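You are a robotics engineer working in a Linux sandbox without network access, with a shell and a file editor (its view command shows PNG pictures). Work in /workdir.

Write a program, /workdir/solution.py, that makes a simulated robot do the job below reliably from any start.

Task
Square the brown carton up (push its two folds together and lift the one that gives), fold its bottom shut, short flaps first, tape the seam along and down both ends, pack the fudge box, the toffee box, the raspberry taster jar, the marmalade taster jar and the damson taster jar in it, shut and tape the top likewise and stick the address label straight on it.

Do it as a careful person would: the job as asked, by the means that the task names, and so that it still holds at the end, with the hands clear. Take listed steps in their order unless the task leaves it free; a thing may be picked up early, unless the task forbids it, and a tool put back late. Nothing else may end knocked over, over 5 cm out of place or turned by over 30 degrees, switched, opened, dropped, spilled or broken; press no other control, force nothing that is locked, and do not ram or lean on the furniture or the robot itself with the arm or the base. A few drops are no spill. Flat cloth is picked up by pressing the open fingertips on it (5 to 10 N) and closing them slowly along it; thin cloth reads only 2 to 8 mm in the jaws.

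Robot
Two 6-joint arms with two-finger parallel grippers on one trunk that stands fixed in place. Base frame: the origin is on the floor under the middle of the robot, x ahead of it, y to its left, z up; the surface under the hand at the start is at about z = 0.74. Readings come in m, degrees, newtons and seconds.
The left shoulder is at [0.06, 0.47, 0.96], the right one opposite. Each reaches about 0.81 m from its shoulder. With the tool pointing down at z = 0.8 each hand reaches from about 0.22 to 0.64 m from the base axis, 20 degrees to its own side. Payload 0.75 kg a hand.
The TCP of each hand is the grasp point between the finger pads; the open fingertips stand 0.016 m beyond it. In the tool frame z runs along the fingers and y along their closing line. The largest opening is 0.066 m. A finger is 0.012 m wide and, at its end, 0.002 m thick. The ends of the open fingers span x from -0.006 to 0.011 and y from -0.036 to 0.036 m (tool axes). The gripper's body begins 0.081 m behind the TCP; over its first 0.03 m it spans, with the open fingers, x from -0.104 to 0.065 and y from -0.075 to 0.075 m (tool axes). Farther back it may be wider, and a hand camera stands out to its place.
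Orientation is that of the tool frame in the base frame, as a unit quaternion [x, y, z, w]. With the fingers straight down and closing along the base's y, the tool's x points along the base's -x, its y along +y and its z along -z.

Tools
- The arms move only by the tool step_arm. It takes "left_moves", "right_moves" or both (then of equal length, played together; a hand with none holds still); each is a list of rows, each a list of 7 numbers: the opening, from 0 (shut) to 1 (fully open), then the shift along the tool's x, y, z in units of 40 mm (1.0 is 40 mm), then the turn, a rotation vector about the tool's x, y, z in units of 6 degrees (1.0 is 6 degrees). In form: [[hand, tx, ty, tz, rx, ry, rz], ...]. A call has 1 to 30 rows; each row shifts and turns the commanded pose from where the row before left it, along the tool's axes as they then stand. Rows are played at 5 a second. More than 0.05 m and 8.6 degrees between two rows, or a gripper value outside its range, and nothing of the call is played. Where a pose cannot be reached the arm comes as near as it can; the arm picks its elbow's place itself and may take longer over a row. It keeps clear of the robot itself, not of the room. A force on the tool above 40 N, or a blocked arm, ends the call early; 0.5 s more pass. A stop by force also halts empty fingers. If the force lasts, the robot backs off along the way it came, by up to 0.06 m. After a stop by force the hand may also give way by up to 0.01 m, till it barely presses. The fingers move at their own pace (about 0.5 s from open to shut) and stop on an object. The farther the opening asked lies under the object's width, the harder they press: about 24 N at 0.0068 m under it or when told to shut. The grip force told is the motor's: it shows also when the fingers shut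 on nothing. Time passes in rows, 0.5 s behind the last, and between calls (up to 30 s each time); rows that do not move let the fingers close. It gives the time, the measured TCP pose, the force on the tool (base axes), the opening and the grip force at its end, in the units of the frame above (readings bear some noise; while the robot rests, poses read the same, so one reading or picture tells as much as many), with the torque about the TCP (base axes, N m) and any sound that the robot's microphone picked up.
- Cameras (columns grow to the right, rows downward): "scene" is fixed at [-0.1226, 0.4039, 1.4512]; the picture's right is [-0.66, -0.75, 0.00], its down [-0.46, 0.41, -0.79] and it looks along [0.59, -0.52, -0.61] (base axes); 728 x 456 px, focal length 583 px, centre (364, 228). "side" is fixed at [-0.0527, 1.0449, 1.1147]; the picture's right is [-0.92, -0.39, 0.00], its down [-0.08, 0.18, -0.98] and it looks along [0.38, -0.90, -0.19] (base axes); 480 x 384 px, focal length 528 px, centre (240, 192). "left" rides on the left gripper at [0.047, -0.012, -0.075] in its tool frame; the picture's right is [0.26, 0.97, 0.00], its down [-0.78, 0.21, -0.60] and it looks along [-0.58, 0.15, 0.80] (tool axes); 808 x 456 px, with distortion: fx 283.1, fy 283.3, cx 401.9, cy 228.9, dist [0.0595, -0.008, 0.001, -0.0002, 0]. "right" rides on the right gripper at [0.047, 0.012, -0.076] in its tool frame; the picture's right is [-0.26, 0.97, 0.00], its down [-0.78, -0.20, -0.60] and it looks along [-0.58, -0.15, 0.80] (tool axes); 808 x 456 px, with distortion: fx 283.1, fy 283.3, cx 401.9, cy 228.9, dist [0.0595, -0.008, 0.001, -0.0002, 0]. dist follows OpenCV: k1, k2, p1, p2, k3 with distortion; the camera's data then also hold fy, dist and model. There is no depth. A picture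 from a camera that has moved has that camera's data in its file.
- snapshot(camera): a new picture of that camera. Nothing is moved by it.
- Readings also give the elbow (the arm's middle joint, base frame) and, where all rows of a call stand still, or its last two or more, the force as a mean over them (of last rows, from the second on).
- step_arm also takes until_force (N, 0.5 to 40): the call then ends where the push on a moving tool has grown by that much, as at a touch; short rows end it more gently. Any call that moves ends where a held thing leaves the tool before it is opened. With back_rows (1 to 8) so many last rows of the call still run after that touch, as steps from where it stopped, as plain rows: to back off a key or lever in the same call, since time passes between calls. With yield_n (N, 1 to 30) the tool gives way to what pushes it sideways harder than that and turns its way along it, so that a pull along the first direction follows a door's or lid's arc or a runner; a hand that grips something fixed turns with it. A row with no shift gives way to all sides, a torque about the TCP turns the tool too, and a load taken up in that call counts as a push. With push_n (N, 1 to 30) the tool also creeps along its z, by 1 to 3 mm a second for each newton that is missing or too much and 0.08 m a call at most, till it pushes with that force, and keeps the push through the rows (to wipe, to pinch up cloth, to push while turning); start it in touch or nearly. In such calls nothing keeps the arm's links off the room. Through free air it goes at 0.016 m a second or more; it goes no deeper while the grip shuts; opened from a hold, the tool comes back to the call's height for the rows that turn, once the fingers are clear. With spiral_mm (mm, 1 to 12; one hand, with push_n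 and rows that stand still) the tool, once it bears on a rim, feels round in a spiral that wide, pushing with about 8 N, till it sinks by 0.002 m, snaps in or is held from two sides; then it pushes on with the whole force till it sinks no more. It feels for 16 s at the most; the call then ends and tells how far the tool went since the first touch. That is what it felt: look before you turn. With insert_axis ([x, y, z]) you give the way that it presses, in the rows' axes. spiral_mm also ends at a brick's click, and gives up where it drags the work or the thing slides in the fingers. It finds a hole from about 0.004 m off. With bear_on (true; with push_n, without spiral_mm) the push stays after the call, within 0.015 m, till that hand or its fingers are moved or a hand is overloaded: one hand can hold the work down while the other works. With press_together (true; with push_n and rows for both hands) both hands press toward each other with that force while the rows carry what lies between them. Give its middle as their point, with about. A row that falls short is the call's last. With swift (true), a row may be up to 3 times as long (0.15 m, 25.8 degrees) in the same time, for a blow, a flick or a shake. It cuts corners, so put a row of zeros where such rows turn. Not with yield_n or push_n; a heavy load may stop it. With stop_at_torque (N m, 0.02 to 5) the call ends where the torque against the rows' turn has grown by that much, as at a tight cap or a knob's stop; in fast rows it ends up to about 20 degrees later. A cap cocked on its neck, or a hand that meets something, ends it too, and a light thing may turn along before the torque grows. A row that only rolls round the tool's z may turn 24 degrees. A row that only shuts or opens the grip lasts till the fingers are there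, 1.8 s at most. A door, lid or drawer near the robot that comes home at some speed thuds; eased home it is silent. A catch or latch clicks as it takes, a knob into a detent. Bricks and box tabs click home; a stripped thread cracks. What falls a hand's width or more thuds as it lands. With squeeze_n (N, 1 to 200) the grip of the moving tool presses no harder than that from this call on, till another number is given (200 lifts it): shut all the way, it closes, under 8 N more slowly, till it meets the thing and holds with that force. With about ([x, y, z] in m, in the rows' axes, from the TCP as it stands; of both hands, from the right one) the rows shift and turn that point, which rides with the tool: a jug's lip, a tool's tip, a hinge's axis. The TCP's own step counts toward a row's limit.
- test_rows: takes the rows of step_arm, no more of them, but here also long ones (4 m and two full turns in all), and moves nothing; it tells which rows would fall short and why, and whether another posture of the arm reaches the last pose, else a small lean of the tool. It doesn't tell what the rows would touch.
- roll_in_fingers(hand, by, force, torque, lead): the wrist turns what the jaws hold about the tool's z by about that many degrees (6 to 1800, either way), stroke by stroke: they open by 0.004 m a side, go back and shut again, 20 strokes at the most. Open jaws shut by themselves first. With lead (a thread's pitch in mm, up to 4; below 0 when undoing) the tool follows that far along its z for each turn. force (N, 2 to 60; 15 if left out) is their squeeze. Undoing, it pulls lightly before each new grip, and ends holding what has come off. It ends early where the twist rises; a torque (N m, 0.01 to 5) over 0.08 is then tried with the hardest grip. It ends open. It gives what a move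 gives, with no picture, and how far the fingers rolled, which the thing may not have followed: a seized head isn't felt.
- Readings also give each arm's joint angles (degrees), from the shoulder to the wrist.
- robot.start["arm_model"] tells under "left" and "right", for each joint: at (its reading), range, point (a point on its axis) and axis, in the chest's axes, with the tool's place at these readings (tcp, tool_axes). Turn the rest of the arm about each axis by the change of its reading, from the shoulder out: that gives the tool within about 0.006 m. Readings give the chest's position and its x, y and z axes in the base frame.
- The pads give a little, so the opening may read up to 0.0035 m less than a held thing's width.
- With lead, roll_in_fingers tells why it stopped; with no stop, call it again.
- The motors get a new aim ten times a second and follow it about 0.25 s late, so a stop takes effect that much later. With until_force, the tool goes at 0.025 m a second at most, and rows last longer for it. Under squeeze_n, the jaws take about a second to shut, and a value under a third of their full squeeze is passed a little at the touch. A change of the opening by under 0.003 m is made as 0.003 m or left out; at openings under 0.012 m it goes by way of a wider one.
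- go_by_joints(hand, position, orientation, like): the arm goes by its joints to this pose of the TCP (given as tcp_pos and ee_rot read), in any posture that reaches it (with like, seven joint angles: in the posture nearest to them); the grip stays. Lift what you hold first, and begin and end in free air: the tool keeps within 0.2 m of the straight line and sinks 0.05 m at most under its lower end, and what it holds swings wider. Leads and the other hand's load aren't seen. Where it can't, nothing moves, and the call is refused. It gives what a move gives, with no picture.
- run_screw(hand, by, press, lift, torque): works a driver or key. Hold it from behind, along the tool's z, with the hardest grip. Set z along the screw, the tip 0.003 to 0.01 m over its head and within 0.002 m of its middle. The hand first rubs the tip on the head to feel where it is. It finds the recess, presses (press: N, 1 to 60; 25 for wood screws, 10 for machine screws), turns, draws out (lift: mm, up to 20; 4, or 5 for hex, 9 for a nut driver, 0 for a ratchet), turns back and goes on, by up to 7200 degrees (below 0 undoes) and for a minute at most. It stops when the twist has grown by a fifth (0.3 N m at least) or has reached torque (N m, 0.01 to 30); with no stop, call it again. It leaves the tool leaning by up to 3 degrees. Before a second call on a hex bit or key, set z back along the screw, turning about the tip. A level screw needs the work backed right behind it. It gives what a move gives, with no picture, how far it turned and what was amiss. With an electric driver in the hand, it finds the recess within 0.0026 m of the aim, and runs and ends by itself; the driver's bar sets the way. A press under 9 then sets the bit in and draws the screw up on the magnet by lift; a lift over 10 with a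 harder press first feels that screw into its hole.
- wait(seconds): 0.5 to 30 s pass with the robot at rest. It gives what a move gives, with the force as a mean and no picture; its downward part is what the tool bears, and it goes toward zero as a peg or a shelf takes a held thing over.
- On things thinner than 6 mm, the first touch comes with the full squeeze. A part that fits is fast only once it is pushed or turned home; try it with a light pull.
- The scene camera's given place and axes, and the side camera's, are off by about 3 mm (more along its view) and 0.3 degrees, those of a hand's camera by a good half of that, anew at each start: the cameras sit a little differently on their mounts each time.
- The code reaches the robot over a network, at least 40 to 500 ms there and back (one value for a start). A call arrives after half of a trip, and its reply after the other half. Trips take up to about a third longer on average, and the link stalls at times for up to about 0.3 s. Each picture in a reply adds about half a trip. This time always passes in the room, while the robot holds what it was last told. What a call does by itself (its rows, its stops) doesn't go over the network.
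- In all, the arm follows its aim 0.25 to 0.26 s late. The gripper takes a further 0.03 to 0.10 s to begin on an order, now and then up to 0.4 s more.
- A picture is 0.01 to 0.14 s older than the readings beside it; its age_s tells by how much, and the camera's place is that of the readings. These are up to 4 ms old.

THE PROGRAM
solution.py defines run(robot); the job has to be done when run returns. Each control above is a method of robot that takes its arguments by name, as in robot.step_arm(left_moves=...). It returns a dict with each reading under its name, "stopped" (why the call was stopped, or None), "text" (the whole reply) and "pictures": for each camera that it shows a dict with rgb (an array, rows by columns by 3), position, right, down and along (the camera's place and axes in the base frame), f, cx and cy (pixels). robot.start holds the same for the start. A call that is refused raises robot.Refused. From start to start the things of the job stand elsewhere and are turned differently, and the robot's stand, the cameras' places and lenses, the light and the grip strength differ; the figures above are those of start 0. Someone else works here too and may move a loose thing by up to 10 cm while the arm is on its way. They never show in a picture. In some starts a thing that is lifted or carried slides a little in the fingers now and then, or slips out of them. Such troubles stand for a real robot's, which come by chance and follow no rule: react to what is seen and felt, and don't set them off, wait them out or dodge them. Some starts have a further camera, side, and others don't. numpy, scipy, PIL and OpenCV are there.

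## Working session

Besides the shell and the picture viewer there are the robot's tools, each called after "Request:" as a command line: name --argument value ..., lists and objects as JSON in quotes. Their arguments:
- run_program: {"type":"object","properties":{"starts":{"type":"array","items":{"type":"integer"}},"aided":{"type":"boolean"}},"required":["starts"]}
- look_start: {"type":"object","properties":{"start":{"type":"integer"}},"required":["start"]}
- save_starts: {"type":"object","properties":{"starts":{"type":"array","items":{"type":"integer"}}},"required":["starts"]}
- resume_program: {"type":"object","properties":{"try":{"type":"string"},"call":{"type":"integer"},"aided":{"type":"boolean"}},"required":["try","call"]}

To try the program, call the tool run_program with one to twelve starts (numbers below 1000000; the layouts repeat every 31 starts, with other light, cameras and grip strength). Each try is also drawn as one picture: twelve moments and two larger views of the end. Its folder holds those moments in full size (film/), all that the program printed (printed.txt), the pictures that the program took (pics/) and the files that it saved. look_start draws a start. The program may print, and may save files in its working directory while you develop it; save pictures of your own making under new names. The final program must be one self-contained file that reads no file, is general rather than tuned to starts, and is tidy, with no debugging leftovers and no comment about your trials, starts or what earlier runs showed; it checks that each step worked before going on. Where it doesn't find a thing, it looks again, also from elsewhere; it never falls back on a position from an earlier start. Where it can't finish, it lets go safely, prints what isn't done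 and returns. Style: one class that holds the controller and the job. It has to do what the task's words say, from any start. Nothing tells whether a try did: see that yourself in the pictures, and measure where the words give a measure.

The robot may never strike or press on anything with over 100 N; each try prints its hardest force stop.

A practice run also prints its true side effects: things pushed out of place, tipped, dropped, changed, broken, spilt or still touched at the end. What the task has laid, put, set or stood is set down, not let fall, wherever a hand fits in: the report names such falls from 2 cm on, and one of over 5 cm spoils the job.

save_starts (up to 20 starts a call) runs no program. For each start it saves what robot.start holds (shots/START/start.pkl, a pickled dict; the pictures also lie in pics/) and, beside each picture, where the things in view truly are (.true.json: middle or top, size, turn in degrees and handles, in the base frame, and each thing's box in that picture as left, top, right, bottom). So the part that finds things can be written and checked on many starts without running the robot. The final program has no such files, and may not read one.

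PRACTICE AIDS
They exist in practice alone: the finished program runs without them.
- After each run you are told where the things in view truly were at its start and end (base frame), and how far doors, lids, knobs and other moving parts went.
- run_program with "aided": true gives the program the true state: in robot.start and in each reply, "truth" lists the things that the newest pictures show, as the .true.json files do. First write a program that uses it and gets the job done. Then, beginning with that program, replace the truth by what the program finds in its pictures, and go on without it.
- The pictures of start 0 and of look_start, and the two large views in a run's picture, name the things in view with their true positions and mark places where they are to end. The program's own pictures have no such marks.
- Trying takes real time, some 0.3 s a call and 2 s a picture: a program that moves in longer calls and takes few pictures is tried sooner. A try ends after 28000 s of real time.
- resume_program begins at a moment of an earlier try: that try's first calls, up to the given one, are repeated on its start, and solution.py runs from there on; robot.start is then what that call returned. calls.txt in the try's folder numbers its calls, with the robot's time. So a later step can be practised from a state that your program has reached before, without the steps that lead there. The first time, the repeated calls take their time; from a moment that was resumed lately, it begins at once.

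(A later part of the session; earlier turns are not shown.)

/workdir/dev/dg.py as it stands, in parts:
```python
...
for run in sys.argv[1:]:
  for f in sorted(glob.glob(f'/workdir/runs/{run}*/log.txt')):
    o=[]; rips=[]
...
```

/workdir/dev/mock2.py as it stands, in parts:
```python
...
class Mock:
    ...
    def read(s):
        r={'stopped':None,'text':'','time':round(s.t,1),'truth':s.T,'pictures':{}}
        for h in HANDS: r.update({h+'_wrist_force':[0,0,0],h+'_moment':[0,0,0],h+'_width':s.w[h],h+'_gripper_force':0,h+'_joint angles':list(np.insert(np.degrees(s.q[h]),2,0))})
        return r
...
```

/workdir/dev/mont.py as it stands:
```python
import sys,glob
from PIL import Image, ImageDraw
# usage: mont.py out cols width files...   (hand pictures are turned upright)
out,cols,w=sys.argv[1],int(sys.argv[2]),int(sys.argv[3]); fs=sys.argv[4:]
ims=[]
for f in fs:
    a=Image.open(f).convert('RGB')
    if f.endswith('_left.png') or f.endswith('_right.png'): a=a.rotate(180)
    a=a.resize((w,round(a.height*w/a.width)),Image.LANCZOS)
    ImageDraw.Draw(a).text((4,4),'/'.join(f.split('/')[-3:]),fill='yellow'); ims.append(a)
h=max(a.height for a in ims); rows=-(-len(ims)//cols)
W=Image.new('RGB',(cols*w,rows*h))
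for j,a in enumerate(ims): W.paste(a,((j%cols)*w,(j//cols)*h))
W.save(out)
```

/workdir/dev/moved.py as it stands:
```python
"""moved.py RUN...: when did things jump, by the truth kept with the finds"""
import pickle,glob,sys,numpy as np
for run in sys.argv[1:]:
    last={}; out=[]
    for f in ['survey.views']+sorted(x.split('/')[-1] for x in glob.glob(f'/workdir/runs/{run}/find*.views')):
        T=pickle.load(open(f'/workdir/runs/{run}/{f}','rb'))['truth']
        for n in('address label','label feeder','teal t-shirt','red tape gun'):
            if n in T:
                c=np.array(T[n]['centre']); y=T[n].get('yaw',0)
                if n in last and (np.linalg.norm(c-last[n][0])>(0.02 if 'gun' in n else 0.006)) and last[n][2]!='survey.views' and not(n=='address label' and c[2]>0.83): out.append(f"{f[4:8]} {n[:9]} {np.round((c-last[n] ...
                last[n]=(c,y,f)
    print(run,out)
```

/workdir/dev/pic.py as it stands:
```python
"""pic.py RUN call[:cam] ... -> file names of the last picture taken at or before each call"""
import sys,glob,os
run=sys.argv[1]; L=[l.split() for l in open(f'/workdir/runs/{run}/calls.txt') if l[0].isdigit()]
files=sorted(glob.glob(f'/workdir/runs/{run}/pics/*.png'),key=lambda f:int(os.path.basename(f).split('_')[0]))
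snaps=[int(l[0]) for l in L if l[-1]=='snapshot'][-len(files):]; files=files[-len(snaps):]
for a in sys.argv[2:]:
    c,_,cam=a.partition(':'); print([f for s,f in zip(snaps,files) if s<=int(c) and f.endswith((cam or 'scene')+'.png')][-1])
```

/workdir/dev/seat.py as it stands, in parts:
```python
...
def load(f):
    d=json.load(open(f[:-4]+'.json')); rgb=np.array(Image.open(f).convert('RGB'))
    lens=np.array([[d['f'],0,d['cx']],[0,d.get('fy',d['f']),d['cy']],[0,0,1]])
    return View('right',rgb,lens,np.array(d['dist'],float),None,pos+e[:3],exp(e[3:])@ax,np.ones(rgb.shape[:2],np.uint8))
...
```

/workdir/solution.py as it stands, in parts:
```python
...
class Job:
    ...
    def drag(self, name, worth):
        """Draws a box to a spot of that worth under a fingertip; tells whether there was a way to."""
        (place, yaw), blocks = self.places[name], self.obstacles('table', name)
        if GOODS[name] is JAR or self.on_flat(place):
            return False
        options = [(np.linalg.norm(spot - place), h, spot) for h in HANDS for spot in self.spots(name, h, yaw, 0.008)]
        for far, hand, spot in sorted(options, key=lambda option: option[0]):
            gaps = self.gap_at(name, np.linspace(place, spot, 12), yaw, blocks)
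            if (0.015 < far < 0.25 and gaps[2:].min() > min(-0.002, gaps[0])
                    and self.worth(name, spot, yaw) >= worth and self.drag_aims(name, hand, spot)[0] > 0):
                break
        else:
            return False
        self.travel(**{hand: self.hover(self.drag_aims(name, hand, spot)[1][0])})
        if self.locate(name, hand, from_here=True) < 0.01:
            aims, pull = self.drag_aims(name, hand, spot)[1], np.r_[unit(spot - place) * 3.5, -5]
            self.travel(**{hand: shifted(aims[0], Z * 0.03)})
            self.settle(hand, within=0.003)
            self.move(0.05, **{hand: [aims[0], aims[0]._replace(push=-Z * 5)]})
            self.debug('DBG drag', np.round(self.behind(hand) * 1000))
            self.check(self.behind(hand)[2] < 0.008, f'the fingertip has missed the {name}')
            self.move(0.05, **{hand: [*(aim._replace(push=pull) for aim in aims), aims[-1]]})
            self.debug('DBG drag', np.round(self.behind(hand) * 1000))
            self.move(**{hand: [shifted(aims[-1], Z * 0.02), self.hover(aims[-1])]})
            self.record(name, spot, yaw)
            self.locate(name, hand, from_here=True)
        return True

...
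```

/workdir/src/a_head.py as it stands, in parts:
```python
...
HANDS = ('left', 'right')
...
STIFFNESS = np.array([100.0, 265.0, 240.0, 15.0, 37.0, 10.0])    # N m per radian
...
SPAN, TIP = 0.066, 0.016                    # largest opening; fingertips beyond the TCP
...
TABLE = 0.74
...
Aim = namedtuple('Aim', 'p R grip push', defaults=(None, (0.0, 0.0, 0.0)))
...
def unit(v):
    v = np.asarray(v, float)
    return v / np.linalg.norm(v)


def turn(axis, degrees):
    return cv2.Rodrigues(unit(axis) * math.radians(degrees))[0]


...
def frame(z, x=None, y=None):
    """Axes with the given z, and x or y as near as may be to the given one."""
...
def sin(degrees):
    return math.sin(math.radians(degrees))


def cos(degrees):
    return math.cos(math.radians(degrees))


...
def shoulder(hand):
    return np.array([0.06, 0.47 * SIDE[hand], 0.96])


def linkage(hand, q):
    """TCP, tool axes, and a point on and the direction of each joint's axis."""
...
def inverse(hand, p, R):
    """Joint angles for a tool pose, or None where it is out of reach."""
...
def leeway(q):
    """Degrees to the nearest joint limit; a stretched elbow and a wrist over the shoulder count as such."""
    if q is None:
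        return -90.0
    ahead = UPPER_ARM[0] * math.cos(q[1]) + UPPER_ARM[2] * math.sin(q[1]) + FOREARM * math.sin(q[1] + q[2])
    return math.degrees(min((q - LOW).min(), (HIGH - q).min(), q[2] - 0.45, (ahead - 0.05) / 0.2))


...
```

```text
truly, at the end (base frame, m): brown carton middle [0.441, -0.025, 0.745], turned -110.0 degrees; fudge box middle [0.694, -0.166, 0.754], turned 70.0 degrees; brown carton inside top [0.398, -0.012, 0.822], turned -110.0 degrees; toffee box middle [0.642, -0.285, 0.757], turned 157.0 degrees; raspberry taster jar middle [0.326, 0.402, 0.761], turned 173.0 degrees; marmalade taster jar middle [0.407, 0.403, 0.761], turned -83.0 degrees; damson taster jar middle [0.546, 0.223, 0.761], turned 60.0 degrees; address label middle [0.604, 0.092, 0.815], turned -85.0 degrees; brown carton left bottom flap middle [0.372, 0.032, 0.753], turned to 0.5 degrees (shut 90.0, open 0.0); brown carton back wall middle [0.389, -0.166, 0.749], turned to 178.0 degrees (shut 90.0, open 0.0); brown carton front bottom flap middle [0.358, 0.005, 0.745], turned to -0.1 degrees (shut 90.0, open 0.0); brown carton left wall middle [0.452, 0.003, 0.753], turned to 2.0 degrees (shut 90.0, open 0.0); brown carton back top flap middle [0.472, -0.197, 0.749], turned to 0.0 degrees (shut 90.0, open 0.0); brown carton back bottom flap middle [0.306, -0.135, 0.749], turned to 0.0 degrees (shut 90.0, open 0.0); brown carton left top flap middle [0.531, -0.027, 0.753], turned to 0.3 degrees (shut 90.0, open 0.0); brown carton front top flap middle [0.524, -0.056, 0.745], turned to -0.1 degrees (shut 90.0, open 0.0)
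truly, parts that move: brown carton back bottom flap turns from 90 (shut) to 0 (open) degrees: 0 at the start, 0 to 0 on the way, 0 at the end; brown carton back wall turns from 90 (shut) to 0 (open) degrees: 178 at the start, 178 to 178 on the way, 178 at the end; brown carton front bottom flap turns from 90 (shut) to 0 (open) degrees: 0 at the start, -0.1 to 0.1 on the way, -0.1 at the end; brown carton left bottom flap turns from 90 (shut) to 0 (open) degrees: 0 at the start, 0 to 0.5 on the way, 0.5 at the end; brown carton left wall turns from 90 (shut) to 0 (open) degrees: 2 at the start, 2 to 2 on the way, 2 at the end; brown carton back top flap turns from 90 (shut) to 0 (open) degrees: 0 at the start, 0 to 0 on the way, 0 at the end; brown carton left top flap turns from 90 (shut) to 0 (open) degrees: 0 at the start, -1.8 to 0.4 on the way, 0.3 at the end; brown carton front top flap turns from 90 (shut) to 0 (open) degrees: 0 at the start, -0.1 to 0.1 on the way, -0.1 at the end
Mishap: stopped in row 7 (right hand): the force on the tool passed its limit at 41 N (the readings are from after the stop); the commanded pose is now the measured one.
Mishap: stopped in row 8 (right hand): the force on the tool passed its limit at 42 N (the readings are from after the stop); the commanded pose is now the measured one.
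failed 1 set Mishap('stopped in row 10 (right hand): the force on the tool passed its limit at 40 N (the readings are from after the stop); the commanded pose is now the measured one')

start 117: the program ran to its end; ended at 1500 s after 1035 calls; force stops 0; side effects: none; picture: runs/077_start117/film.png
truly, at the start (base frame, m): brown carton middle [0.429, -0.097, 0.742], turned -80.0 degrees; fudge box middle [0.605, 0.041, 0.754], turned 86.0 degrees; brown carton inside top [0.385, -0.105, 0.818], turned -80.0 degrees; toffee box middle [0.625, -0.209, 0.757], turned -74.0 degrees; raspberry taster jar middle [0.295, 0.045, 0.761], turned 66.0 degrees; marmalade taster jar middle [0.401, 0.104, 0.761], turned -61.0 degrees; damson taster jar middle [0.416, 0.194, 0.761], turned -57.0 degrees; address label middle [0.596, 0.173, 0.815], turned -88.0 degrees; brown carton left bottom flap middle [0.34, -0.082, 0.748], turned to 0.0 degrees (shut 90.0, open 0.0); brown carton front bottom flap middle [0.341, -0.112, 0.742], turned to 0.0 degrees (shut 90.0, open 0.0); brown carton left wall middle [0.424, -0.067, 0.748], turned to 2.0 degrees (shut 90.0, open 0.0); brown carton back bottom flap middle [0.367, -0.26, 0.751], turned to 0.0 degrees (shut 90.0, open 0.0); brown carton left top flap middle [0.507, -0.053, 0.748], turned to 0.0 degrees (shut 90.0, open 0.0); label feeder middle [0.622, 0.174, 0.777], turned -88.0 degrees; brown carton back wall middle [0.455, -0.244, 0.751], turned to 178.0 degrees (shut 90.0, open 0.0); brown carton front top flap middle [0.516, -0.081, 0.742], turned to 0.0 degrees (shut 90.0, open 0.0)
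truly, at the end (base frame, m): brown carton middle [0.415, -0.034, 0.792], turned -42.0 degrees; fudge box middle [0.423, -0.13, 0.761], turned 47.0 degrees; brown carton inside top [0.363, -0.091, 0.748], turned -42.0 degrees; toffee box middle [0.321, -0.032, 0.764], turned -133.0 degrees; raspberry taster jar middle [0.342, -0.134, 0.764], turned 153.0 degrees; marmalade taster jar middle [0.358, -0.08, 0.766], turned 17.0 degrees; damson taster jar middle [0.407, -0.066, 0.766], turned 50.0 degrees; address label middle [0.388, -0.061, 0.845], turned -132.0 degrees; red tape gun middle [0.421, -0.449, 0.769], turned 9.0 degrees; brown carton right top flap middle [0.415, -0.14, 0.839], turned to 90.0 degrees (shut 90.0, open 0.0); brown carton back top flap middle [0.341, -0.123, 0.843], turned to 90.0 degrees (shut 90.0, open 0.0); brown carton right wall middle [0.444, -0.165, 0.792], turned to 87.8 degrees (shut 90.0, open 0.0); brown carton back wall middle [0.315, -0.152, 0.792], turned to 92.2 degrees (shut 90.0, open 0.0); teal t-shirt middle [0.609, 0.361, 0.775], its own corners (two of the hem, then the upper outer ends) [[0.634, 0.301, 0.741], [0.586, 0.351, 0.741], [0.62, 0.467, 0.741], [0.648, 0.385, 0.741]], the middle of its top edge [0.631, 0.377, 0.817], 17% lying open; brown carton front top flap middle [0.389, -0.063, 0.843], turned to 90.3 degrees (shut 90.0, open 0.0); brown carton left top flap middle [0.315, -0.046, 0.839], turned to 90.0 degrees (shut 90.0, open 0.0)
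truly, parts that move: brown carton left bottom flap turns from 90 (shut) to 0 (open) degrees: 0 at the start, 0 to 136.1 on the way, 89.7 at the end; brown carton front bottom flap turns from 90 (shut) to 0 (open) degrees: 0 at the start, -1.1 to 90.3 on the way, 90 at the end; brown carton left wall turns from 90 (shut) to 0 (open) degrees: 2 at the start, 2 to 135 on the way, 87.8 at the end; brown carton back bottom flap turns from 90 (shut) to 0 (open) degrees: 0 at the start, -0.9 to 90.3 on the way, 90 at the end; brown carton left top flap turns from 90 (shut) to 0 (open) degrees: 0 at the start, 0 to 134.2 on the way, 90 at the end; brown carton back wall turns from 90 (shut) to 0 (open) degrees: 178 at the start, 45 to 178 on the way, 92.2 at the end; brown carton front top flap turns from 90 (shut) to 0 (open) degrees: 0 at the start, -91.6 to 90.3 on the way, 90.3 at the end; brown carton back top flap turns from 90 (shut) to 0 (open) degrees: 0 at the start, -94.1 to 90.3 on the way, 90 at the end
Mishap: the fingertip has missed the fudge box.
Mishap: the tape gun has slipped in the fingers.
done 11

start 118: the program ran to its end; ended at 1440 s after 1023 calls; force stops 0; side effects: none; picture: runs/077_start118/film.png
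truly, at the start (base frame, m): brown carton middle [0.41, -0.109, 0.742], turned -100.0 degrees; fudge box middle [0.648, -0.124, 0.754], turned -81.0 degrees; brown carton inside top [0.366, -0.101, 0.818], turned -100.0 degrees; toffee box middle [0.675, -0.265, 0.757], turned -180.0 degrees; raspberry taster jar middle [0.417, 0.141, 0.761], turned -13.0 degrees; marmalade taster jar middle [0.324, 0.152, 0.761], turned 93.0 degrees; damson taster jar middle [0.489, 0.064, 0.761], turned 88.0 degrees; address label middle [0.615, 0.049, 0.815], turned -61.0 degrees; brown carton back wall middle [0.383, -0.257, 0.751], turned to 178.0 degrees (shut 90.0, open 0.0); brown carton back top flap middle [0.471, -0.272, 0.751], turned to 0.0 degrees (shut 90.0, open 0.0); brown carton back bottom flap middle [0.296, -0.241, 0.751], turned to 0.0 degrees (shut 90.0, open 0.0); brown carton left bottom flap middle [0.332, -0.064, 0.748], turned to 0.0 degrees (shut 90.0, open 0.0); brown carton left wall middle [0.415, -0.08, 0.748], turned to 2.0 degrees (shut 90.0, open 0.0); brown carton front top flap middle [0.497, -0.125, 0.742], turned to 0.0 degrees (shut 90.0, open 0.0); brown carton front bottom flap middle [0.322, -0.093, 0.742], turned to 0.0 degrees (shut 90.0, open 0.0); brown carton left top flap middle [0.499, -0.095, 0.748], turned to 0.0 degrees (shut 90.0, open 0.0)
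truly, at the end (base frame, m): brown carton middle [0.409, -0.037, 0.792], turned -42.0 degrees; fudge box middle [0.417, -0.134, 0.761], turned -131.0 degrees; brown carton inside top [0.357, -0.094, 0.748], turned -42.0 degrees; toffee box middle [0.317, -0.04, 0.764], turned -134.0 degrees; raspberry taster jar middle [0.341, -0.138, 0.766], turned 101.0 degrees; marmalade taster jar middle [0.353, -0.085, 0.766], turned 173.0 degrees; damson taster jar middle [0.4, -0.072, 0.766], turned -163.0 degrees; address label middle [0.387, -0.072, 0.845], turned -132.0 degrees; brown carton right top flap middle [0.409, -0.143, 0.839], turned to 90.0 degrees (shut 90.0, open 0.0); red tape gun middle [0.494, -0.468, 0.769], turned 22.0 degrees; brown carton back top flap middle [0.336, -0.127, 0.843], turned to 90.1 degrees (shut 90.0, open 0.0); brown carton right wall middle [0.439, -0.168, 0.792], turned to 87.6 degrees (shut 90.0, open 0.0); brown carton back wall middle [0.31, -0.155, 0.792], turned to 92.4 degrees (shut 90.0, open 0.0); brown carton front top flap middle [0.383, -0.066, 0.843], turned to 90.3 degrees (shut 90.0, open 0.0); brown carton left top flap middle [0.309, -0.049, 0.839], turned to 90.0 degrees (shut 90.0, open 0.0); teal t-shirt middle [0.659, 0.311, 0.775], its own corners (two of the hem, then the upper outer ends) [[0.684, 0.251, 0.741], [0.636, 0.301, 0.741], [0.67, 0.417, 0.741], [0.698, 0.335, 0.741]], the middle of its top edge [0.681, 0.327, 0.817], 17% lying open
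truly, parts that move: brown carton back wall turns from 90 (shut) to 0 (open) degrees: 178 at the start, 45 to 178 on the way, 92.4 at the end; brown carton back top flap turns from 90 (shut) to 0 (open) degrees: 0 at the start, -88.8 to 90.3 on the way, 90.1 at the end; brown carton back bottom flap turns from 90 (shut) to 0 (open) degrees: 0 at the start, -1.1 to 90.3 on the way, 90 at the end; brown carton left bottom flap turns from 90 (shut) to 0 (open) degrees: 0 at the start, 0 to 134.6 on the way, 89.7 at the end; brown carton left wall turns from 90 (shut) to 0 (open) degrees: 2 at the start, 2 to 135 on the way, 87.6 at the end; brown carton front top flap turns from 90 (shut) to 0 (open) degrees: 0 at the start, -99.3 to 90.3 on the way, 90.3 at the end; brown carton front bottom flap turns from 90 (shut) to 0 (open) degrees: 0 at the start, -0.4 to 90.3 on the way, 90 at the end; brown carton left top flap turns from 90 (shut) to 0 (open) degrees: 0 at the start, 0 to 138.1 on the way, 90 at the end
Mishap: the tape gun has slipped in the fingers.
done 11

start 120: the program ran to its end; ended at 225 s after 159 calls; force stops 3, the hardest at 40 N; side effects: jam carton back is still touched; picture: runs/077_start120/film.png
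truly, at the start (base frame, m): brown carton middle [0.326, -0.117, 0.742], turned -106.0 degrees; fudge box middle [0.552, -0.199, 0.754], turned -88.0 degrees; brown carton inside top [0.283, -0.105, 0.818], turned -106.0 degrees; toffee box middle [0.593, -0.299, 0.757], turned 91.0 degrees; raspberry taster jar middle [0.342, 0.103, 0.761], turned -155.0 degrees; marmalade taster jar middle [0.504, -0.027, 0.761], turned 48.0 degrees; damson taster jar middle [0.421, 0.128, 0.761], turned -72.0 degrees; address label middle [0.622, -0.056, 0.815], turned -77.0 degrees; brown carton left wall middle [0.334, -0.088, 0.748], turned to 2.0 degrees (shut 90.0, open 0.0); brown carton back top flap middle [0.37, -0.285, 0.751], turned to 0.0 degrees (shut 90.0, open 0.0); brown carton left bottom flap middle [0.252, -0.065, 0.748], turned to 0.0 degrees (shut 90.0, open 0.0); brown carton back wall middle [0.285, -0.261, 0.751], turned to 178.0 degrees (shut 90.0, open 0.0); brown carton left top flap middle [0.416, -0.111, 0.748], turned to 0.0 degrees (shut 90.0, open 0.0); brown carton front bottom flap middle [0.24, -0.093, 0.742], turned to 0.0 degrees (shut 90.0, open 0.0); brown carton front top flap middle [0.411, -0.141, 0.742], turned to 0.0 degrees (shut 90.0, open 0.0); teal t-shirt middle [0.559, 0.261, 0.775], its own corners (two of the hem, then the upper outer ends) [[0.584, 0.201, 0.741], [0.536, 0.251, 0.741], [0.57, 0.367, 0.741], [0.598, 0.285, 0.741]], the middle of its top edge [0.581, 0.277, 0.817], 17% lying open
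truly, at the end (base frame, m): brown carton middle [0.336, -0.065, 0.745], turned -95.0 degrees; fudge box middle [0.552, -0.199, 0.754], turned -88.0 degrees; brown carton inside top [0.291, -0.064, 0.822], turned -95.0 degrees; toffee box middle [0.593, -0.299, 0.757], turned 91.0 degrees; raspberry taster jar middle [0.346, 0.398, 0.761], turned -155.0 degrees; marmalade taster jar middle [0.507, 0.417, 0.761], turned 6.0 degrees; damson taster jar middle [0.431, 0.396, 0.761], turned -72.0 degrees; address label middle [0.622, -0.056, 0.815], turned -77.0 degrees; brown carton left wall middle [0.338, -0.035, 0.753], turned to 2.0 degrees (shut 90.0, open 0.0); brown carton back wall middle [0.324, -0.214, 0.749], turned to 178.0 degrees (shut 90.0, open 0.0); brown carton left top flap middle [0.423, -0.042, 0.753], turned to 0.0 degrees (shut 90.0, open 0.0); brown carton left bottom flap middle [0.254, -0.028, 0.753], turned to 0.0 degrees (shut 90.0, open 0.0); brown carton front top flap middle [0.424, -0.072, 0.745], turned to 0.0 degrees (shut 90.0, open 0.0); brown carton front bottom flap middle [0.247, -0.058, 0.745], turned to 0.0 degrees (shut 90.0, open 0.0); brown carton back top flap middle [0.412, -0.222, 0.749], turned to 0.0 degrees (shut 90.0, open 0.0); brown carton back bottom flap middle [0.235, -0.207, 0.749], turned to 0.0 degrees (shut 90.0, open 0.0)
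truly, parts that move: brown carton left wall turns from 90 (shut) to 0 (open) degrees: 2 at the start, 2 to 2 on the way, 2 at the end; brown carton back top flap turns from 90 (shut) to 0 (open) degrees: 0 at the start, 0 to 0 on the way, 0 at the end; brown carton left bottom flap turns from 90 (shut) to 0 (open) degrees: 0 at the start, 0 to 0 on the way, 0 at the end; brown carton back wall turns from 90 (shut) to 0 (open) degrees: 178 at the start, 178 to 178 on the way, 178 at the end; brown carton left top flap turns from 90 (shut) to 0 (open) degrees: 0 at the start, 0 to 0 on the way, 0 at the end; brown carton front bottom flap turns from 90 (shut) to 0 (open) degrees: 0 at the start, 0 to 0 on the way, 0 at the end; brown carton front top flap turns from 90 (shut) to 0 (open) degrees: 0 at the start, 0 to 0 on the way, 0 at the end; brown carton back bottom flap turns from 90 (shut) to 0 (open) degrees: 0 at the start, 0 to 0 on the way, 0 at the end
Mishap: stopped in row 3 (right hand): the force on the tool passed its limit at 40 N (the readings are from after the stop); the commanded pose is now the measured one.
Mishap: stopped in row 5 (right hand): the force on the tool passed its limit at 40 N (the readings are from after the stop); the commanded pose is now the measured one.
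failed 1 set Mishap('stopped in row 3 (right hand): the force on the tool passed its limit at 40 N (the readings are from after the stop); the commanded pose is now the measured one')

start 109: the program ran to its end; ended at 1460 s after 986 calls; force stops 1, the hardest at 50 N; side effects: none; picture: runs/077_start109/film.png
truly, at the start (base frame, m): brown carton middle [0.32, 0.02, 0.742], turned -83.0 degrees; fudge box middle [0.571, -0.007, 0.754], turned -66.0 degrees; brown carton inside top [0.276, 0.014, 0.818], turned -83.0 degrees; toffee box middle [0.548, -0.174, 0.757], turned -162.0 degrees; raspberry taster jar middle [0.288, 0.337, 0.761], turned -121.0 degrees; marmalade taster jar middle [0.468, 0.202, 0.761], turned 172.0 degrees; damson taster jar middle [0.289, 0.187, 0.761], turned -75.0 degrees; address label middle [0.621, 0.179, 0.815], turned -63.0 degrees; teal t-shirt middle [0.559, 0.461, 0.775], its own corners (two of the hem, then the upper outer ends) [[0.584, 0.401, 0.741], [0.536, 0.451, 0.741], [0.57, 0.567, 0.741], [0.598, 0.485, 0.741]], the middle of its top edge [0.581, 0.477, 0.817], 17% lying open; label feeder middle [0.644, 0.191, 0.777], turned -63.0 degrees; brown carton left top flap middle [0.401, 0.06, 0.748], turned to 0.0 degrees (shut 90.0, open 0.0); brown carton left wall middle [0.316, 0.05, 0.748], turned to 2.0 degrees (shut 90.0, open 0.0); brown carton front top flap middle [0.408, 0.031, 0.742], turned to 0.0 degrees (shut 90.0, open 0.0); brown carton left bottom flap middle [0.232, 0.039, 0.748], turned to 0.0 degrees (shut 90.0, open 0.0); red tape gun middle [0.406, -0.351, 0.769], turned 11.0 degrees; brown carton front bottom flap middle [0.232, 0.009, 0.742], turned to 0.0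 degrees (shut 90.0, open 0.0)
truly, at the end (base frame, m): brown carton middle [0.417, -0.04, 0.792], turned -41.0 degrees; fudge box middle [0.429, -0.133, 0.761], turned 48.0 degrees; brown carton inside top [0.366, -0.098, 0.748], turned -41.0 degrees; toffee box middle [0.33, -0.04, 0.764], turned -130.0 degrees; raspberry taster jar middle [0.361, -0.095, 0.764], turned 16.0 degrees; marmalade taster jar middle [0.412, -0.072, 0.767], turned -109.0 degrees; damson taster jar middle [0.352, -0.141, 0.766], turned 31.0 degrees; address label middle [0.392, -0.076, 0.845], turned -131.0 degrees; red tape gun middle [0.41, -0.354, 0.769], turned 7.0 degrees; brown carton right top flap middle [0.419, -0.146, 0.839], turned to 90.0 degrees (shut 90.0, open 0.0); brown carton back top flap middle [0.345, -0.131, 0.843], turned to 90.2 degrees (shut 90.0, open 0.0); teal t-shirt middle [0.559, 0.461, 0.775], its own corners (two of the hem, then the upper outer ends) [[0.584, 0.401, 0.741], [0.536, 0.451, 0.741], [0.57, 0.567, 0.741], [0.598, 0.485, 0.741]], the middle of its top edge [0.581, 0.477, 0.817], 17% lying open; brown carton back wall middle [0.32, -0.16, 0.792], turned to 92.4 degrees (shut 90.0, open 0.0); brown carton right wall middle [0.449, -0.17, 0.792], turned to 87.6 degrees (shut 90.0, open 0.0); brown carton front top flap middle [0.392, -0.069, 0.843], turned to 90.3 degrees (shut 90.0, open 0.0); brown carton left top flap middle [0.318, -0.053, 0.839], turned to 90.0 degrees (shut 90.0, open 0.0)
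truly, parts that move: brown carton left top flap turns from 90 (shut) to 0 (open) degrees: 0 at the start, 0 to 131.3 on the way, 90 at the end; brown carton left wall turns from 90 (shut) to 0 (open) degrees: 2 at the start, 2 to 135 on the way, 87.6 at the end; brown carton front top flap turns from 90 (shut) to 0 (open) degrees: 0 at the start, -90.1 to 90.3 on the way, 90.3 at the end; brown carton left bottom flap turns from 90 (shut) to 0 (open) degrees: 0 at the start, 0 to 134.4 on the way, 89.7 at the end; brown carton front bottom flap turns from 90 (shut) to 0 (open) degrees: 0 at the start, -1.5 to 90.3 on the way, 90 at the end; brown carton back wall turns from 90 (shut) to 0 (open) degrees: 178 at the start, 45 to 178 on the way, 92.4 at the end; brown carton back top flap turns from 90 (shut) to 0 (open) degrees: 0 at the start, -94.8 to 90.3 on the way, 90.2 at the end; brown carton back bottom flap turns from 90 (shut) to 0 (open) degrees: 0 at the start, -1.5 to 90.3 on the way, 90 at the end
Mishap: stopped in row 2 (right hand): the force on the tool passed its limit at 50 N (the readings are from after the stop); the commanded pose is now the measured one.
done 11
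```

```bash
cd /workdir; tar czf bak/src_077.tgz src dev/*.py; grep -H -E "WARN|check:|  !" runs/077_*/log.txt | sed 's/runs\/077_start//;s/\/log.txt//' | cut -c1-170; for r in 107 120; do echo == $r; grep -A30 "carton flat" runs/077_start$r/log.txt | cut -d' ' -f1,3- | cut -c1-150 | grep -v "WARN\|  !"; done; python3 dev/moved.py 077_start{93,97,100,103,104,117,118,109}
```

```text
100:458 760s   check: the flaps do not stay open [2,-2,2]w66 [-2,1,3]w66
100:458 760s WARN recover bent flaps the flaps do not stay open
103:519 790s   check: the toffee box cannot be taken where it is [3,-1,5]w66 [-1,0,0]w66
103:519 790s WARN recover packed the toffee box cannot be taken where it is
104:735 1144s   check: the tape gun has slipped in the fingers [4,-5,0]w66 [3,4,7]w22
104:735 1144s WARN recover gun taken the tape gun has slipped in the fingers
107:145 189s    ! stopped in row 7 (right hand): the force on the tool passed its limit at 41 N (the readings are from after the stop); the commanded pose is now the meas
107:145 190s WARN recover set stopped in row 7 (right hand): the force on the tool passed its limit at 41 N (the readings are from after the stop); the commanded pose is 
107:158 206s    ! stopped in row 8 (right hand): the force on the tool passed its limit at 42 N (the readings are from after the stop); the commanded pose is now the meas
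107:158 208s WARN recover set stopped in row 8 (right hand): the force on the tool passed its limit at 42 N (the readings are from after the stop); the commanded pose is 
107:171 224s    ! stopped in row 10 (right hand): the force on the tool passed its limit at 40 N (the readings are from after the stop); the commanded pose is now the mea
107:171 226s WARN failed 1 set stopped in row 10 (right hand): the force on the tool passed its limit at 40 N (the readings are from after the stop); the commanded pose i
109:162 200s    ! stopped in row 2 (right hand): the force on the tool passed its limit at 50 N (the readings are from after the stop); the commanded pose is now the meas
109:162 202s WARN recover set stopped in row 2 (right hand): the force on the tool passed its limit at 50 N (the readings are from after the stop); the commanded pose is 
117:143 183s   check: the fingertip has missed the fudge box [2,-3,13]w0 [3,1,4]w66
117:143 183s WARN recover set the fingertip has missed the fudge box
117:900 1284s   check: the tape gun has slipped in the fingers [-2,-3,4]w0 [-1,-11,-1]w22
117:900 1284s WARN recover stretch 2 the tape gun has slipped in the fingers
118:887 1217s   check: the tape gun has slipped in the fingers [2,-1,3]w0 [1,-2,-1]w24
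118:887 1217s WARN recover stretch 2 the tape gun has slipped in the fingers
120:120 179s    ! stopped in row 3 (right hand): the force on the tool passed its limit at 40 N (the readings are from after the stop); the commanded pose is now the meas
120:120 180s WARN recover set stopped in row 3 (right hand): the force on the tool passed its limit at 40 N (the readings are from after the stop); the commanded pose is 
120:138 201s    ! stopped in row 5 (right hand): the force on the tool passed its limit at 40 N (the readings are from after the stop); the commanded pose is now the meas
120:138 202s WARN recover set stopped in row 5 (right hand): the force on the tool passed its limit at 40 N (the readings are from after the stop); the commanded pose is 
120:156 223s    ! stopped in row 3 (right hand): the force on the tool passed its limit at 40 N (the readings are from after the stop); the commanded pose is now the meas
120:156 224s WARN failed 1 set stopped in row 3 (right hand): the force on the tool passed its limit at 40 N (the readings are from after the stop); the commanded pose is
97:139 205s WARN recover half the carton did not open
== 107
116 find carton flat moved[0,-2] q[0.27 0.96 0.84] err[1,-1] -0.9
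116   flat [469,-172] err[1,-1]
124 find carton flat moved[45,-43] q[0.26 0.94 0.91] err[0,-2] -0.8
124   flat [415,-118] err[0,-2]
129 find carton flat moved[3,0] q[0.27 0.95 0.79] err[2,-1] -1.1
129   flat [415,-117] err[0,-1]
137 find carton flat moved[44,-33] q[0.27 0.96 0.92] err[0,1] -0.4
137   flat [414,-108] err[0,1]
142 find carton flat moved[3,-3] q[0.26 0.95 0.78] err[3,-2] -0.1
142   flat [411,-109] err[-3,0]
155 find carton flat moved[6,2] q[0.27 0.95 0.8 ] err[0,0] -0.9
155   flat [419,-108] err[2,-1]
168 find carton flat moved[-2,3] q[0.28 0.96 0.76] err[-1,0] -1.3
168   flat [416,-104] err[-3,1]
== 120
117 find carton flat moved[0,-2] q[0.23 0.94 0.75] err[0,-1] -0.1
117   flat [313,-192] err[4,-2]
130 find carton flat moved[6,15] q[0.23 0.98 0.79] err[4,-4] 0.1
130   flat [313,-176] err[-2,-2]
135 find carton flat moved[6,-1] q[0.22 0.97 0.8 ] err[4,-3] -0.0
135   flat [318,-177] err[4,-3]
148 find carton flat moved[9,23] q[0.27 0.98 0.91] err[0,-2] -0.3
148   flat [332,-155] err[4,-2]
153 find carton flat moved[0,0] q[0.28 0.96 0.86] err[4,-2] -0.3
153   flat [331,-155] err[4,-2]
077_start93 []
077_start97 []
077_start100 []
077_start103 []
077_start104 []
077_start117 []
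077_start118 []
077_start109 []
```

```bash
cd /workdir && python3 dev/mont.py pics/a.png 2 640 $(python3 dev/pic.py 077_start107 116 124 146) $(python3 dev/pic.py 077_start120 121); grep -H "  flat\|carton flat" runs/07[67]*/log.txt | grep -v "^runs/077.*find" | sed 's/runs\///;s/\/log.txt//' | awk '{split($1,a,":"); if (a[1]!=p) printf "\n%s",a[1]; p=a[1]; if ($3=="flat") printf " %s",$4; else if ($3=="WARN") printf " %s",$7; else printf " %s",$6}'
```

```text
076_start33 moved[0,0] moved[10,-4] moved[20,0] moved[-21,-2] moved[20,2] moved[-21,-2] moved[20,2] moved[2,0] moved[12,-3]
076_start34 moved[1,1] moved[8,-8] moved[-2,0]
076_start43 moved[0,-3] moved[5,-4] moved[7,-1]
076_start44 moved[0,1] moved[5,-6] moved[11,1] moved[-11,-1]
076_start50 moved[1,1] moved[6,-2] moved[3,2]
076_start59 moved[1,2] moved[8,-6] moved[-3,1]
076_start68 moved[0,1] moved[9,-5] moved[-2,0]
076_start86 moved[1,-1] moved[9,-6]
077_start100 [396,-168] [369,-77] [367,-77]
077_start103 [428,-153] [377,-80] [376,-80]
077_start104 [424,-155] [371,-81] [371,-81]
077_start107 [469,-172] [415,-118] [415,-117] [414,-108] [411,-109] [419,-108] [416,-104]
077_start109 [327,-50] [331,-46] [376,41] [373,41]
077_start117 [441,-172] [376,-84] [378,-84]
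077_start118 [404,-182] [363,-77] [368,-77]
077_start120 [313,-192] [313,-176] [318,-177] [332,-155] [331,-155]
077_start93 [420,-144] [378,-81] [379,-81]
077_start97 [421,-143] [374,-76] [377,-76] [370,-102] [371,-105] [377,-73]
```

View /workdir/pics/a.png

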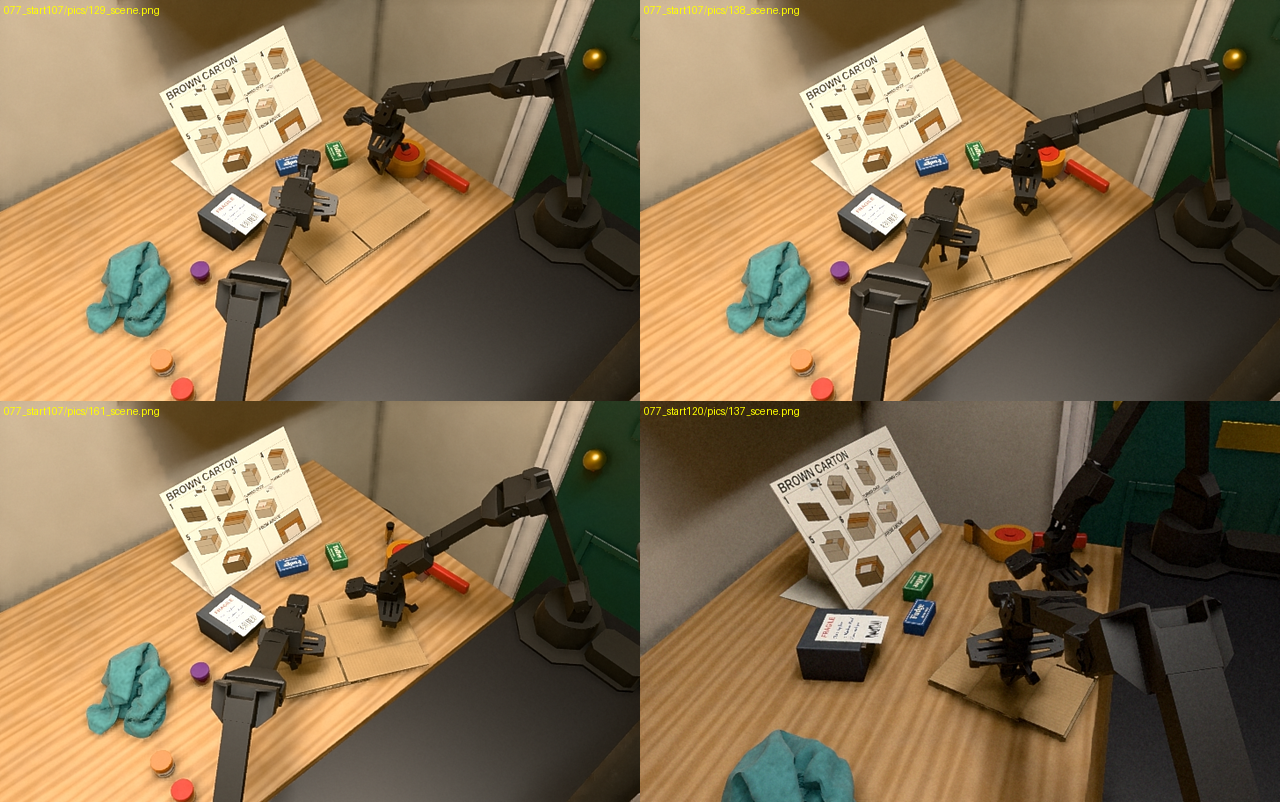

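```bash
cd /workdir && export OMP_NUM_THREADS=1 OPENBLAS_NUM_THREADS=1; cat > /tmp/c.py <<'E'
exec(open('/workdir/src/a_head.py').read())
np.set_printoptions(suppress=True,precision=2,linewidth=200)
def finger(hand,point,tilts):
    out=unit((point-shoulder(hand))*[1,1,0]); fr=[frame(out*sin(t)-Z*cos(t),x=-out-Z*(t>0)) for t in tilts]
    A=[Aim(point-R@[0.008,0,TIP],R) for R in fr]
    return max(A,key=lambda a:min(leeway(inverse(hand,a.p,a.R)),12)-a.R[2,2])
def cc(hand,a,d):
    q=inverse(hand,a.p,a.R); p,R,pts,ax=linkage(hand,q); J=np.cross(ax,p+R@(Z*TIP)-pts); C=J.T@(J/STIFFNESS[:,None])
    return (C[2]@d)/C[2,2],leeway(q)
for n,(p,y),g in [('107a',((.469,-.172),-1),(.37,-.075)),('107c',((.411,-.109),-20),(.37,-.075)),('120',((.313,-.192),-16),(.37,-.075)),('109a',((.327,-.05),7),(.37,.045)),('100',((.396,-.168),-22),(.37,-.075)),('118',((.404,-.182),-10),(.37,-.075)),('93',((.42,-.144),0),(.37,-.075)),('97b',((.371,-.105),0),(.37,-.075))]:
    o=n
    for h,s in zip(HANDS,(.13,-.13)):
        a=np.r_[p,TABLE+.008]+turn(Z,y)@Y*s; b=np.r_[g,TABLE+.008]+Y*s; d=unit(b-a)
        o+=f" | {h[0]} c {cc(h,finger(h,a,range(0,43,3)),d)[0]:.2f} {cc(h,finger(h,b,range(0,43,3)),d)[0]:.2f}"
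        if h=='right':
            for t in (-12,-21,-30): o+=f"  t{t}: {np.array(cc(h,finger(h,a,[t]),d))} {np.array(cc(h,finger(h,b,[t]),d))}"
    print(o)
E
python3 /tmp/c.py; python3 - <<'E'
import pickle,numpy as np
L=pickle.load(open('/workdir/dev/layouts.pkl','rb'))
print([ (i,tuple(np.round(np.array(L[i]['flat carton'][0])*100).astype(int).tolist()),round(L[i]['flat carton'][1])) for i in range(31)])
E
```

```text
107a | l c -0.60 -0.61 | r c -0.30 -0.07  t-12: [-0.17 22.19] [-0.04 27.04]  t-21: [-0.08 15.47] [-0.01 20.93]  t-30: [-0.01  7.57] [-0.   14.04]
107c | l c -0.61 -0.55 | r c 0.64 0.63  t-12: [ 0.34 29.7 ] [ 0.34 27.04]  t-21: [ 0.13 23.83] [ 0.14 20.93]  t-30: [-0.02 17.3 ] [ 0.   14.04]
120 | l c -0.53 -0.42 | r c 1.32 0.84  t-12: [ 0.44 32.3 ] [ 0.45 27.04]  t-21: [-0.08 38.95] [ 0.19 20.93]  t-30: [-0.34 33.2 ] [ 0.   14.04]
[(0, (42, -14), 0), (1, (40, -7), 5), (2, (39, -27), -8), (3, (45, -16), 4), (4, (42, -14), 0), (5, (40, -17), 11), (6, (39, -25), 16), (7, (39, -17), -22), (8, (49, -18), 2), (9, (32, -7), -10), (10, (43, -16), -12), (11, (42, -16), 7), (12, (37, -8), -20), (13, (36, -4), -18), (14, (47, -17), -1), (15, (44, -15), 6), (16, (33, -5), 7), (17, (33, -6), 14), (18, (42, -18), 8), (19, (42, -14), 0), (20, (47, 1), 0), (21, (39, -10), 13), (22, (39, -14), 10), (23, (38, -15), -1), (24, (44, -17), 10), (25, (40, -18), -10), (26, (42, -18), 1), (27, (31, -19), -16), (28, (38, -15), -25), (29, (38, -24), 4), (30, (42, -14), 0)]Traceback (most recent call last):
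  File "/tmp/c.py", line 16, in <module>
    for t in (-12,-21,-30): o+=f"  t{t}: {np.array(cc(h,finger(h,a,[t]),d))} {np.array(cc(h,finger(h,b,[t]),d))}"
                                                                                       ~~^^^^^^^^^^^^^^^^^^^^^
  File "/tmp/c.py", line 8, in cc
    q=inverse(hand,a.p,a.R); p,R,pts,ax=linkage(hand,q); J=np.cross(ax,p+R@(Z*TIP)-pts); C=J.T@(J/STIFFNESS[:,None])
                                        ~~~~~~~^^^^^^^^
  File "<string>", line 136, in linkage
TypeError: 'NoneType' object is not subscriptable
```

```bash
cd /workdir && grep -H "DBG drag\|dragged" runs/077*/log.txt | sed 's/runs\/077_start//;s/\/log.txt//' | cut -d' ' -f1,3- | tr '\n' ';' | sed 's/DBG drag//g;s/  */ /g'; echo; grep -H -E " (touched|pushed|half) " runs/07[567]*/log.txt | sed 's/runs\///;s/\/log.txt:[0-9]*//' | awk '/touched/{printf "\n%s t %s %s",$1,$4,$6} /pushed/{printf " p %s %s %s %s",$4,$5,$6,$7; for(i=8;i<=NF;i++) if($i~/^w=|^c\[/) printf " %s",$i} /half/{for(i=8;i<=NF;i++) if($i~/^w=/) {printf " H%s",$i; break}}' | sed 's/_start/_/' | cut -c1-170
```

```text
103:133 [-1. -0. -0.];103:134 [ 1. -3. -2.];103:138 dragged fud 2 [61,-11] [54,-12];117:131 [0. 2. 1.];117:132 [ 2. -1. -1.];117:136 dragged tof 4 [62,-21] [57,-20];117:143 [ 2. -3. 13.];117:152 dragged fud 1 [60,4] [63,-3];117:161 [-1. -1. 1.];117:162 [ 2. 0. -0.];117:166 dragged fud 2 [63,-3] [55,-8];118:175 [ 1. 1. -0.];118:176 [ 1. 4. -1.];118:180 dragged fud 4 [65,-12] [57,-20];118:189 [1. 1. 0.];118:190 [-1. 5. -1.];118:194 dragged tof 4 [59,-28] [59,-31];

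075_1 t l[380,133,742] r[381,-259,747] p l[384,121,744] b[-6,-4,-1] r[386,-244,751] b[-8,-2,-4] w=3 c[374,14,742] Hw=53
075_15 t l[379,119,740] r[380,-273,745] p l[381,103,744] b[-5,1,-4] r[385,-257,750] b[-8,-3,-5] w=4 c[374,-2,743] Hw=53
075_20 t l[361,202,740] r[372,-188,746] p l[366,187,744] b[-6,1,-4] r[373,-172,750] b[-5,-4,-4] w=3 c[362,83,743] Hw=54
075_24 t l[366,116,740] r[382,-278,746] p l[368,100,745] b[-3,2,-4] r[384,-258,753] b[-6,-5,-6] w=4 c[370,-3,743] Hw=52
075_25 t l[376,113,741] r[371,-280,745] p l[377,98,742] b[-4,2,-1] r[377,-264,751] b[-7,-1,-5] w=4 c[372,-8,743] Hw=53
075_3 t l[372,114,743] r[386,-277,745] p l[374,100,744] b[-4,1,-1] r[390,-260,751] b[-7,-4,-6] w=4 c[365,-5,743] Hw=53
075_5 t l[375,113,741] r[383,-279,746] p l[375,96,745] b[-2,3,-3] r[383,-258,753] b[-2,-7,-7] w=2 c[368,-10,745] Hw=2
075_5 t l[373,116,741] r[380,-276,745] p l[375,102,743] b[-4,0,-2] r[384,-261,751] b[-7,-2,-6] w=4 c[365,-5,742] Hw=55
075_8 t l[383,118,742] r[383,-272,747] p l[386,104,744] b[-5,1,-2] r[385,-256,753] b[-5,-4,-6] w=5 c[375,0,743] Hw=54
075_9 t l[379,207,740] r[371,-184,746]
075_9 t recover stopped
075_9 t l[367,205,740] r[379,-188,746] p l[371,190,742] b[-3,1,-2] r[383,-172,749] b[-6,-1,-3] w=3 c[364,83,742] Hw=54
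076_33 t l[383,117,742] r[387,-274,745] p l[384,101,747] b[-1,3,-4] r[390,-258,750] b[-7,-2,-4] w=3 w=3 c[350,-4,743] Hw=52
076_34 t l[384,112,741] r[374,-279,745] p l[386,98,744] b[-3,0,-2] r[380,-261,750] b[-6,-5,-5] w=4 c[377,-6,743] Hw=52
076_43 t l[380,164,742] r[388,-225,745] p l[386,151,745] b[-7,1,-2] r[391,-210,750] b[-4,-2,-5] w=4 c[372,45,743] Hw=53
076_44 t l[362,207,741] r[361,-182,746] p l[367,195,743] b[-6,0,-1] r[363,-167,749] b[-4,-2,-3] w=3 c[364,89,743] Hw=54
076_50 t l[388,119,741] r[378,-272,747] p l[391,105,745] b[-6,0,-3] r[381,-254,752] b[-5,-5,-5] w=4 c[378,1,743] Hw=54
076_59 t l[373,114,741] r[382,-275,746] p l[376,100,746] b[-3,1,-5] r[389,-259,753] b[-10,-4,-6] w=5 c[377,-6,743] Hw=54
076_68 t l[384,116,741] r[381,-279,746] p l[386,102,747] b[-4,0,-5] r[384,-261,749] b[-6,-2,-4] w=3 c[382,-4,743] Hw=53
077_100 t l[369,118,740] r[371,-274,745] p l[370,104,744] b[-3,0,-3] r[375,-258,750] b[-6,-2,-5] w=4 c[372,-3,742] Hw=54
077_103 t l[379,113,742] r[381,-275,745] p l[384,102,744] b[-7,0,-1] r[387,-261,751] b[-8,-3,-6] w=4 c[376,-3,742] Hw=55
077_104 t l[377,112,741] r[375,-278,746] p l[379,99,745] b[-6,1,-3] r[380,-264,752] b[-8,-1,-6] w=4 c[377,-7,743] Hw=55
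077_109 t l[378,234,740] r[372,-155,745] p l[381,221,743] b[-5,2,-1] r[376,-142,749] b[-5,0,-4] w=3 c[374,115,743] Hw=54
077_117 t l[387,111,741] r[376,-279,747] p l[389,96,745] b[-5,2,-4] r[380,-261,752] b[-5,-6,-6] w=4 c[382,-8,743] Hw=54
077_118 t l[372,117,741] r[374,-275,745] p l[374,103,744] b[-4,1,-2] r[378,-257,751] b[-9,-3,-6] w=4 c[369,-2,742] Hw=53
077_93 t l[379,113,742] r[388,-280,746] p l[378,97,747] b[-1,4,-4] r[392,-262,752] b[-7,-2,-5] w=4 c[378,-7,742] Hw=52
077_97 t l[382,119,741] r[382,-272,746] p l[381,102,746] b[-2,3,-4] r[387,-255,754] b[-9,-5,-8] w=2 c[373,-3,743] Hw=2
077_97 t l[382,121,741] r[378,-267,746] p l[387,108,745] b[-5,1,-3] r[384,-253,751] b[-8,-4,-5] w=4 c[383,3,744] Hw=54
```

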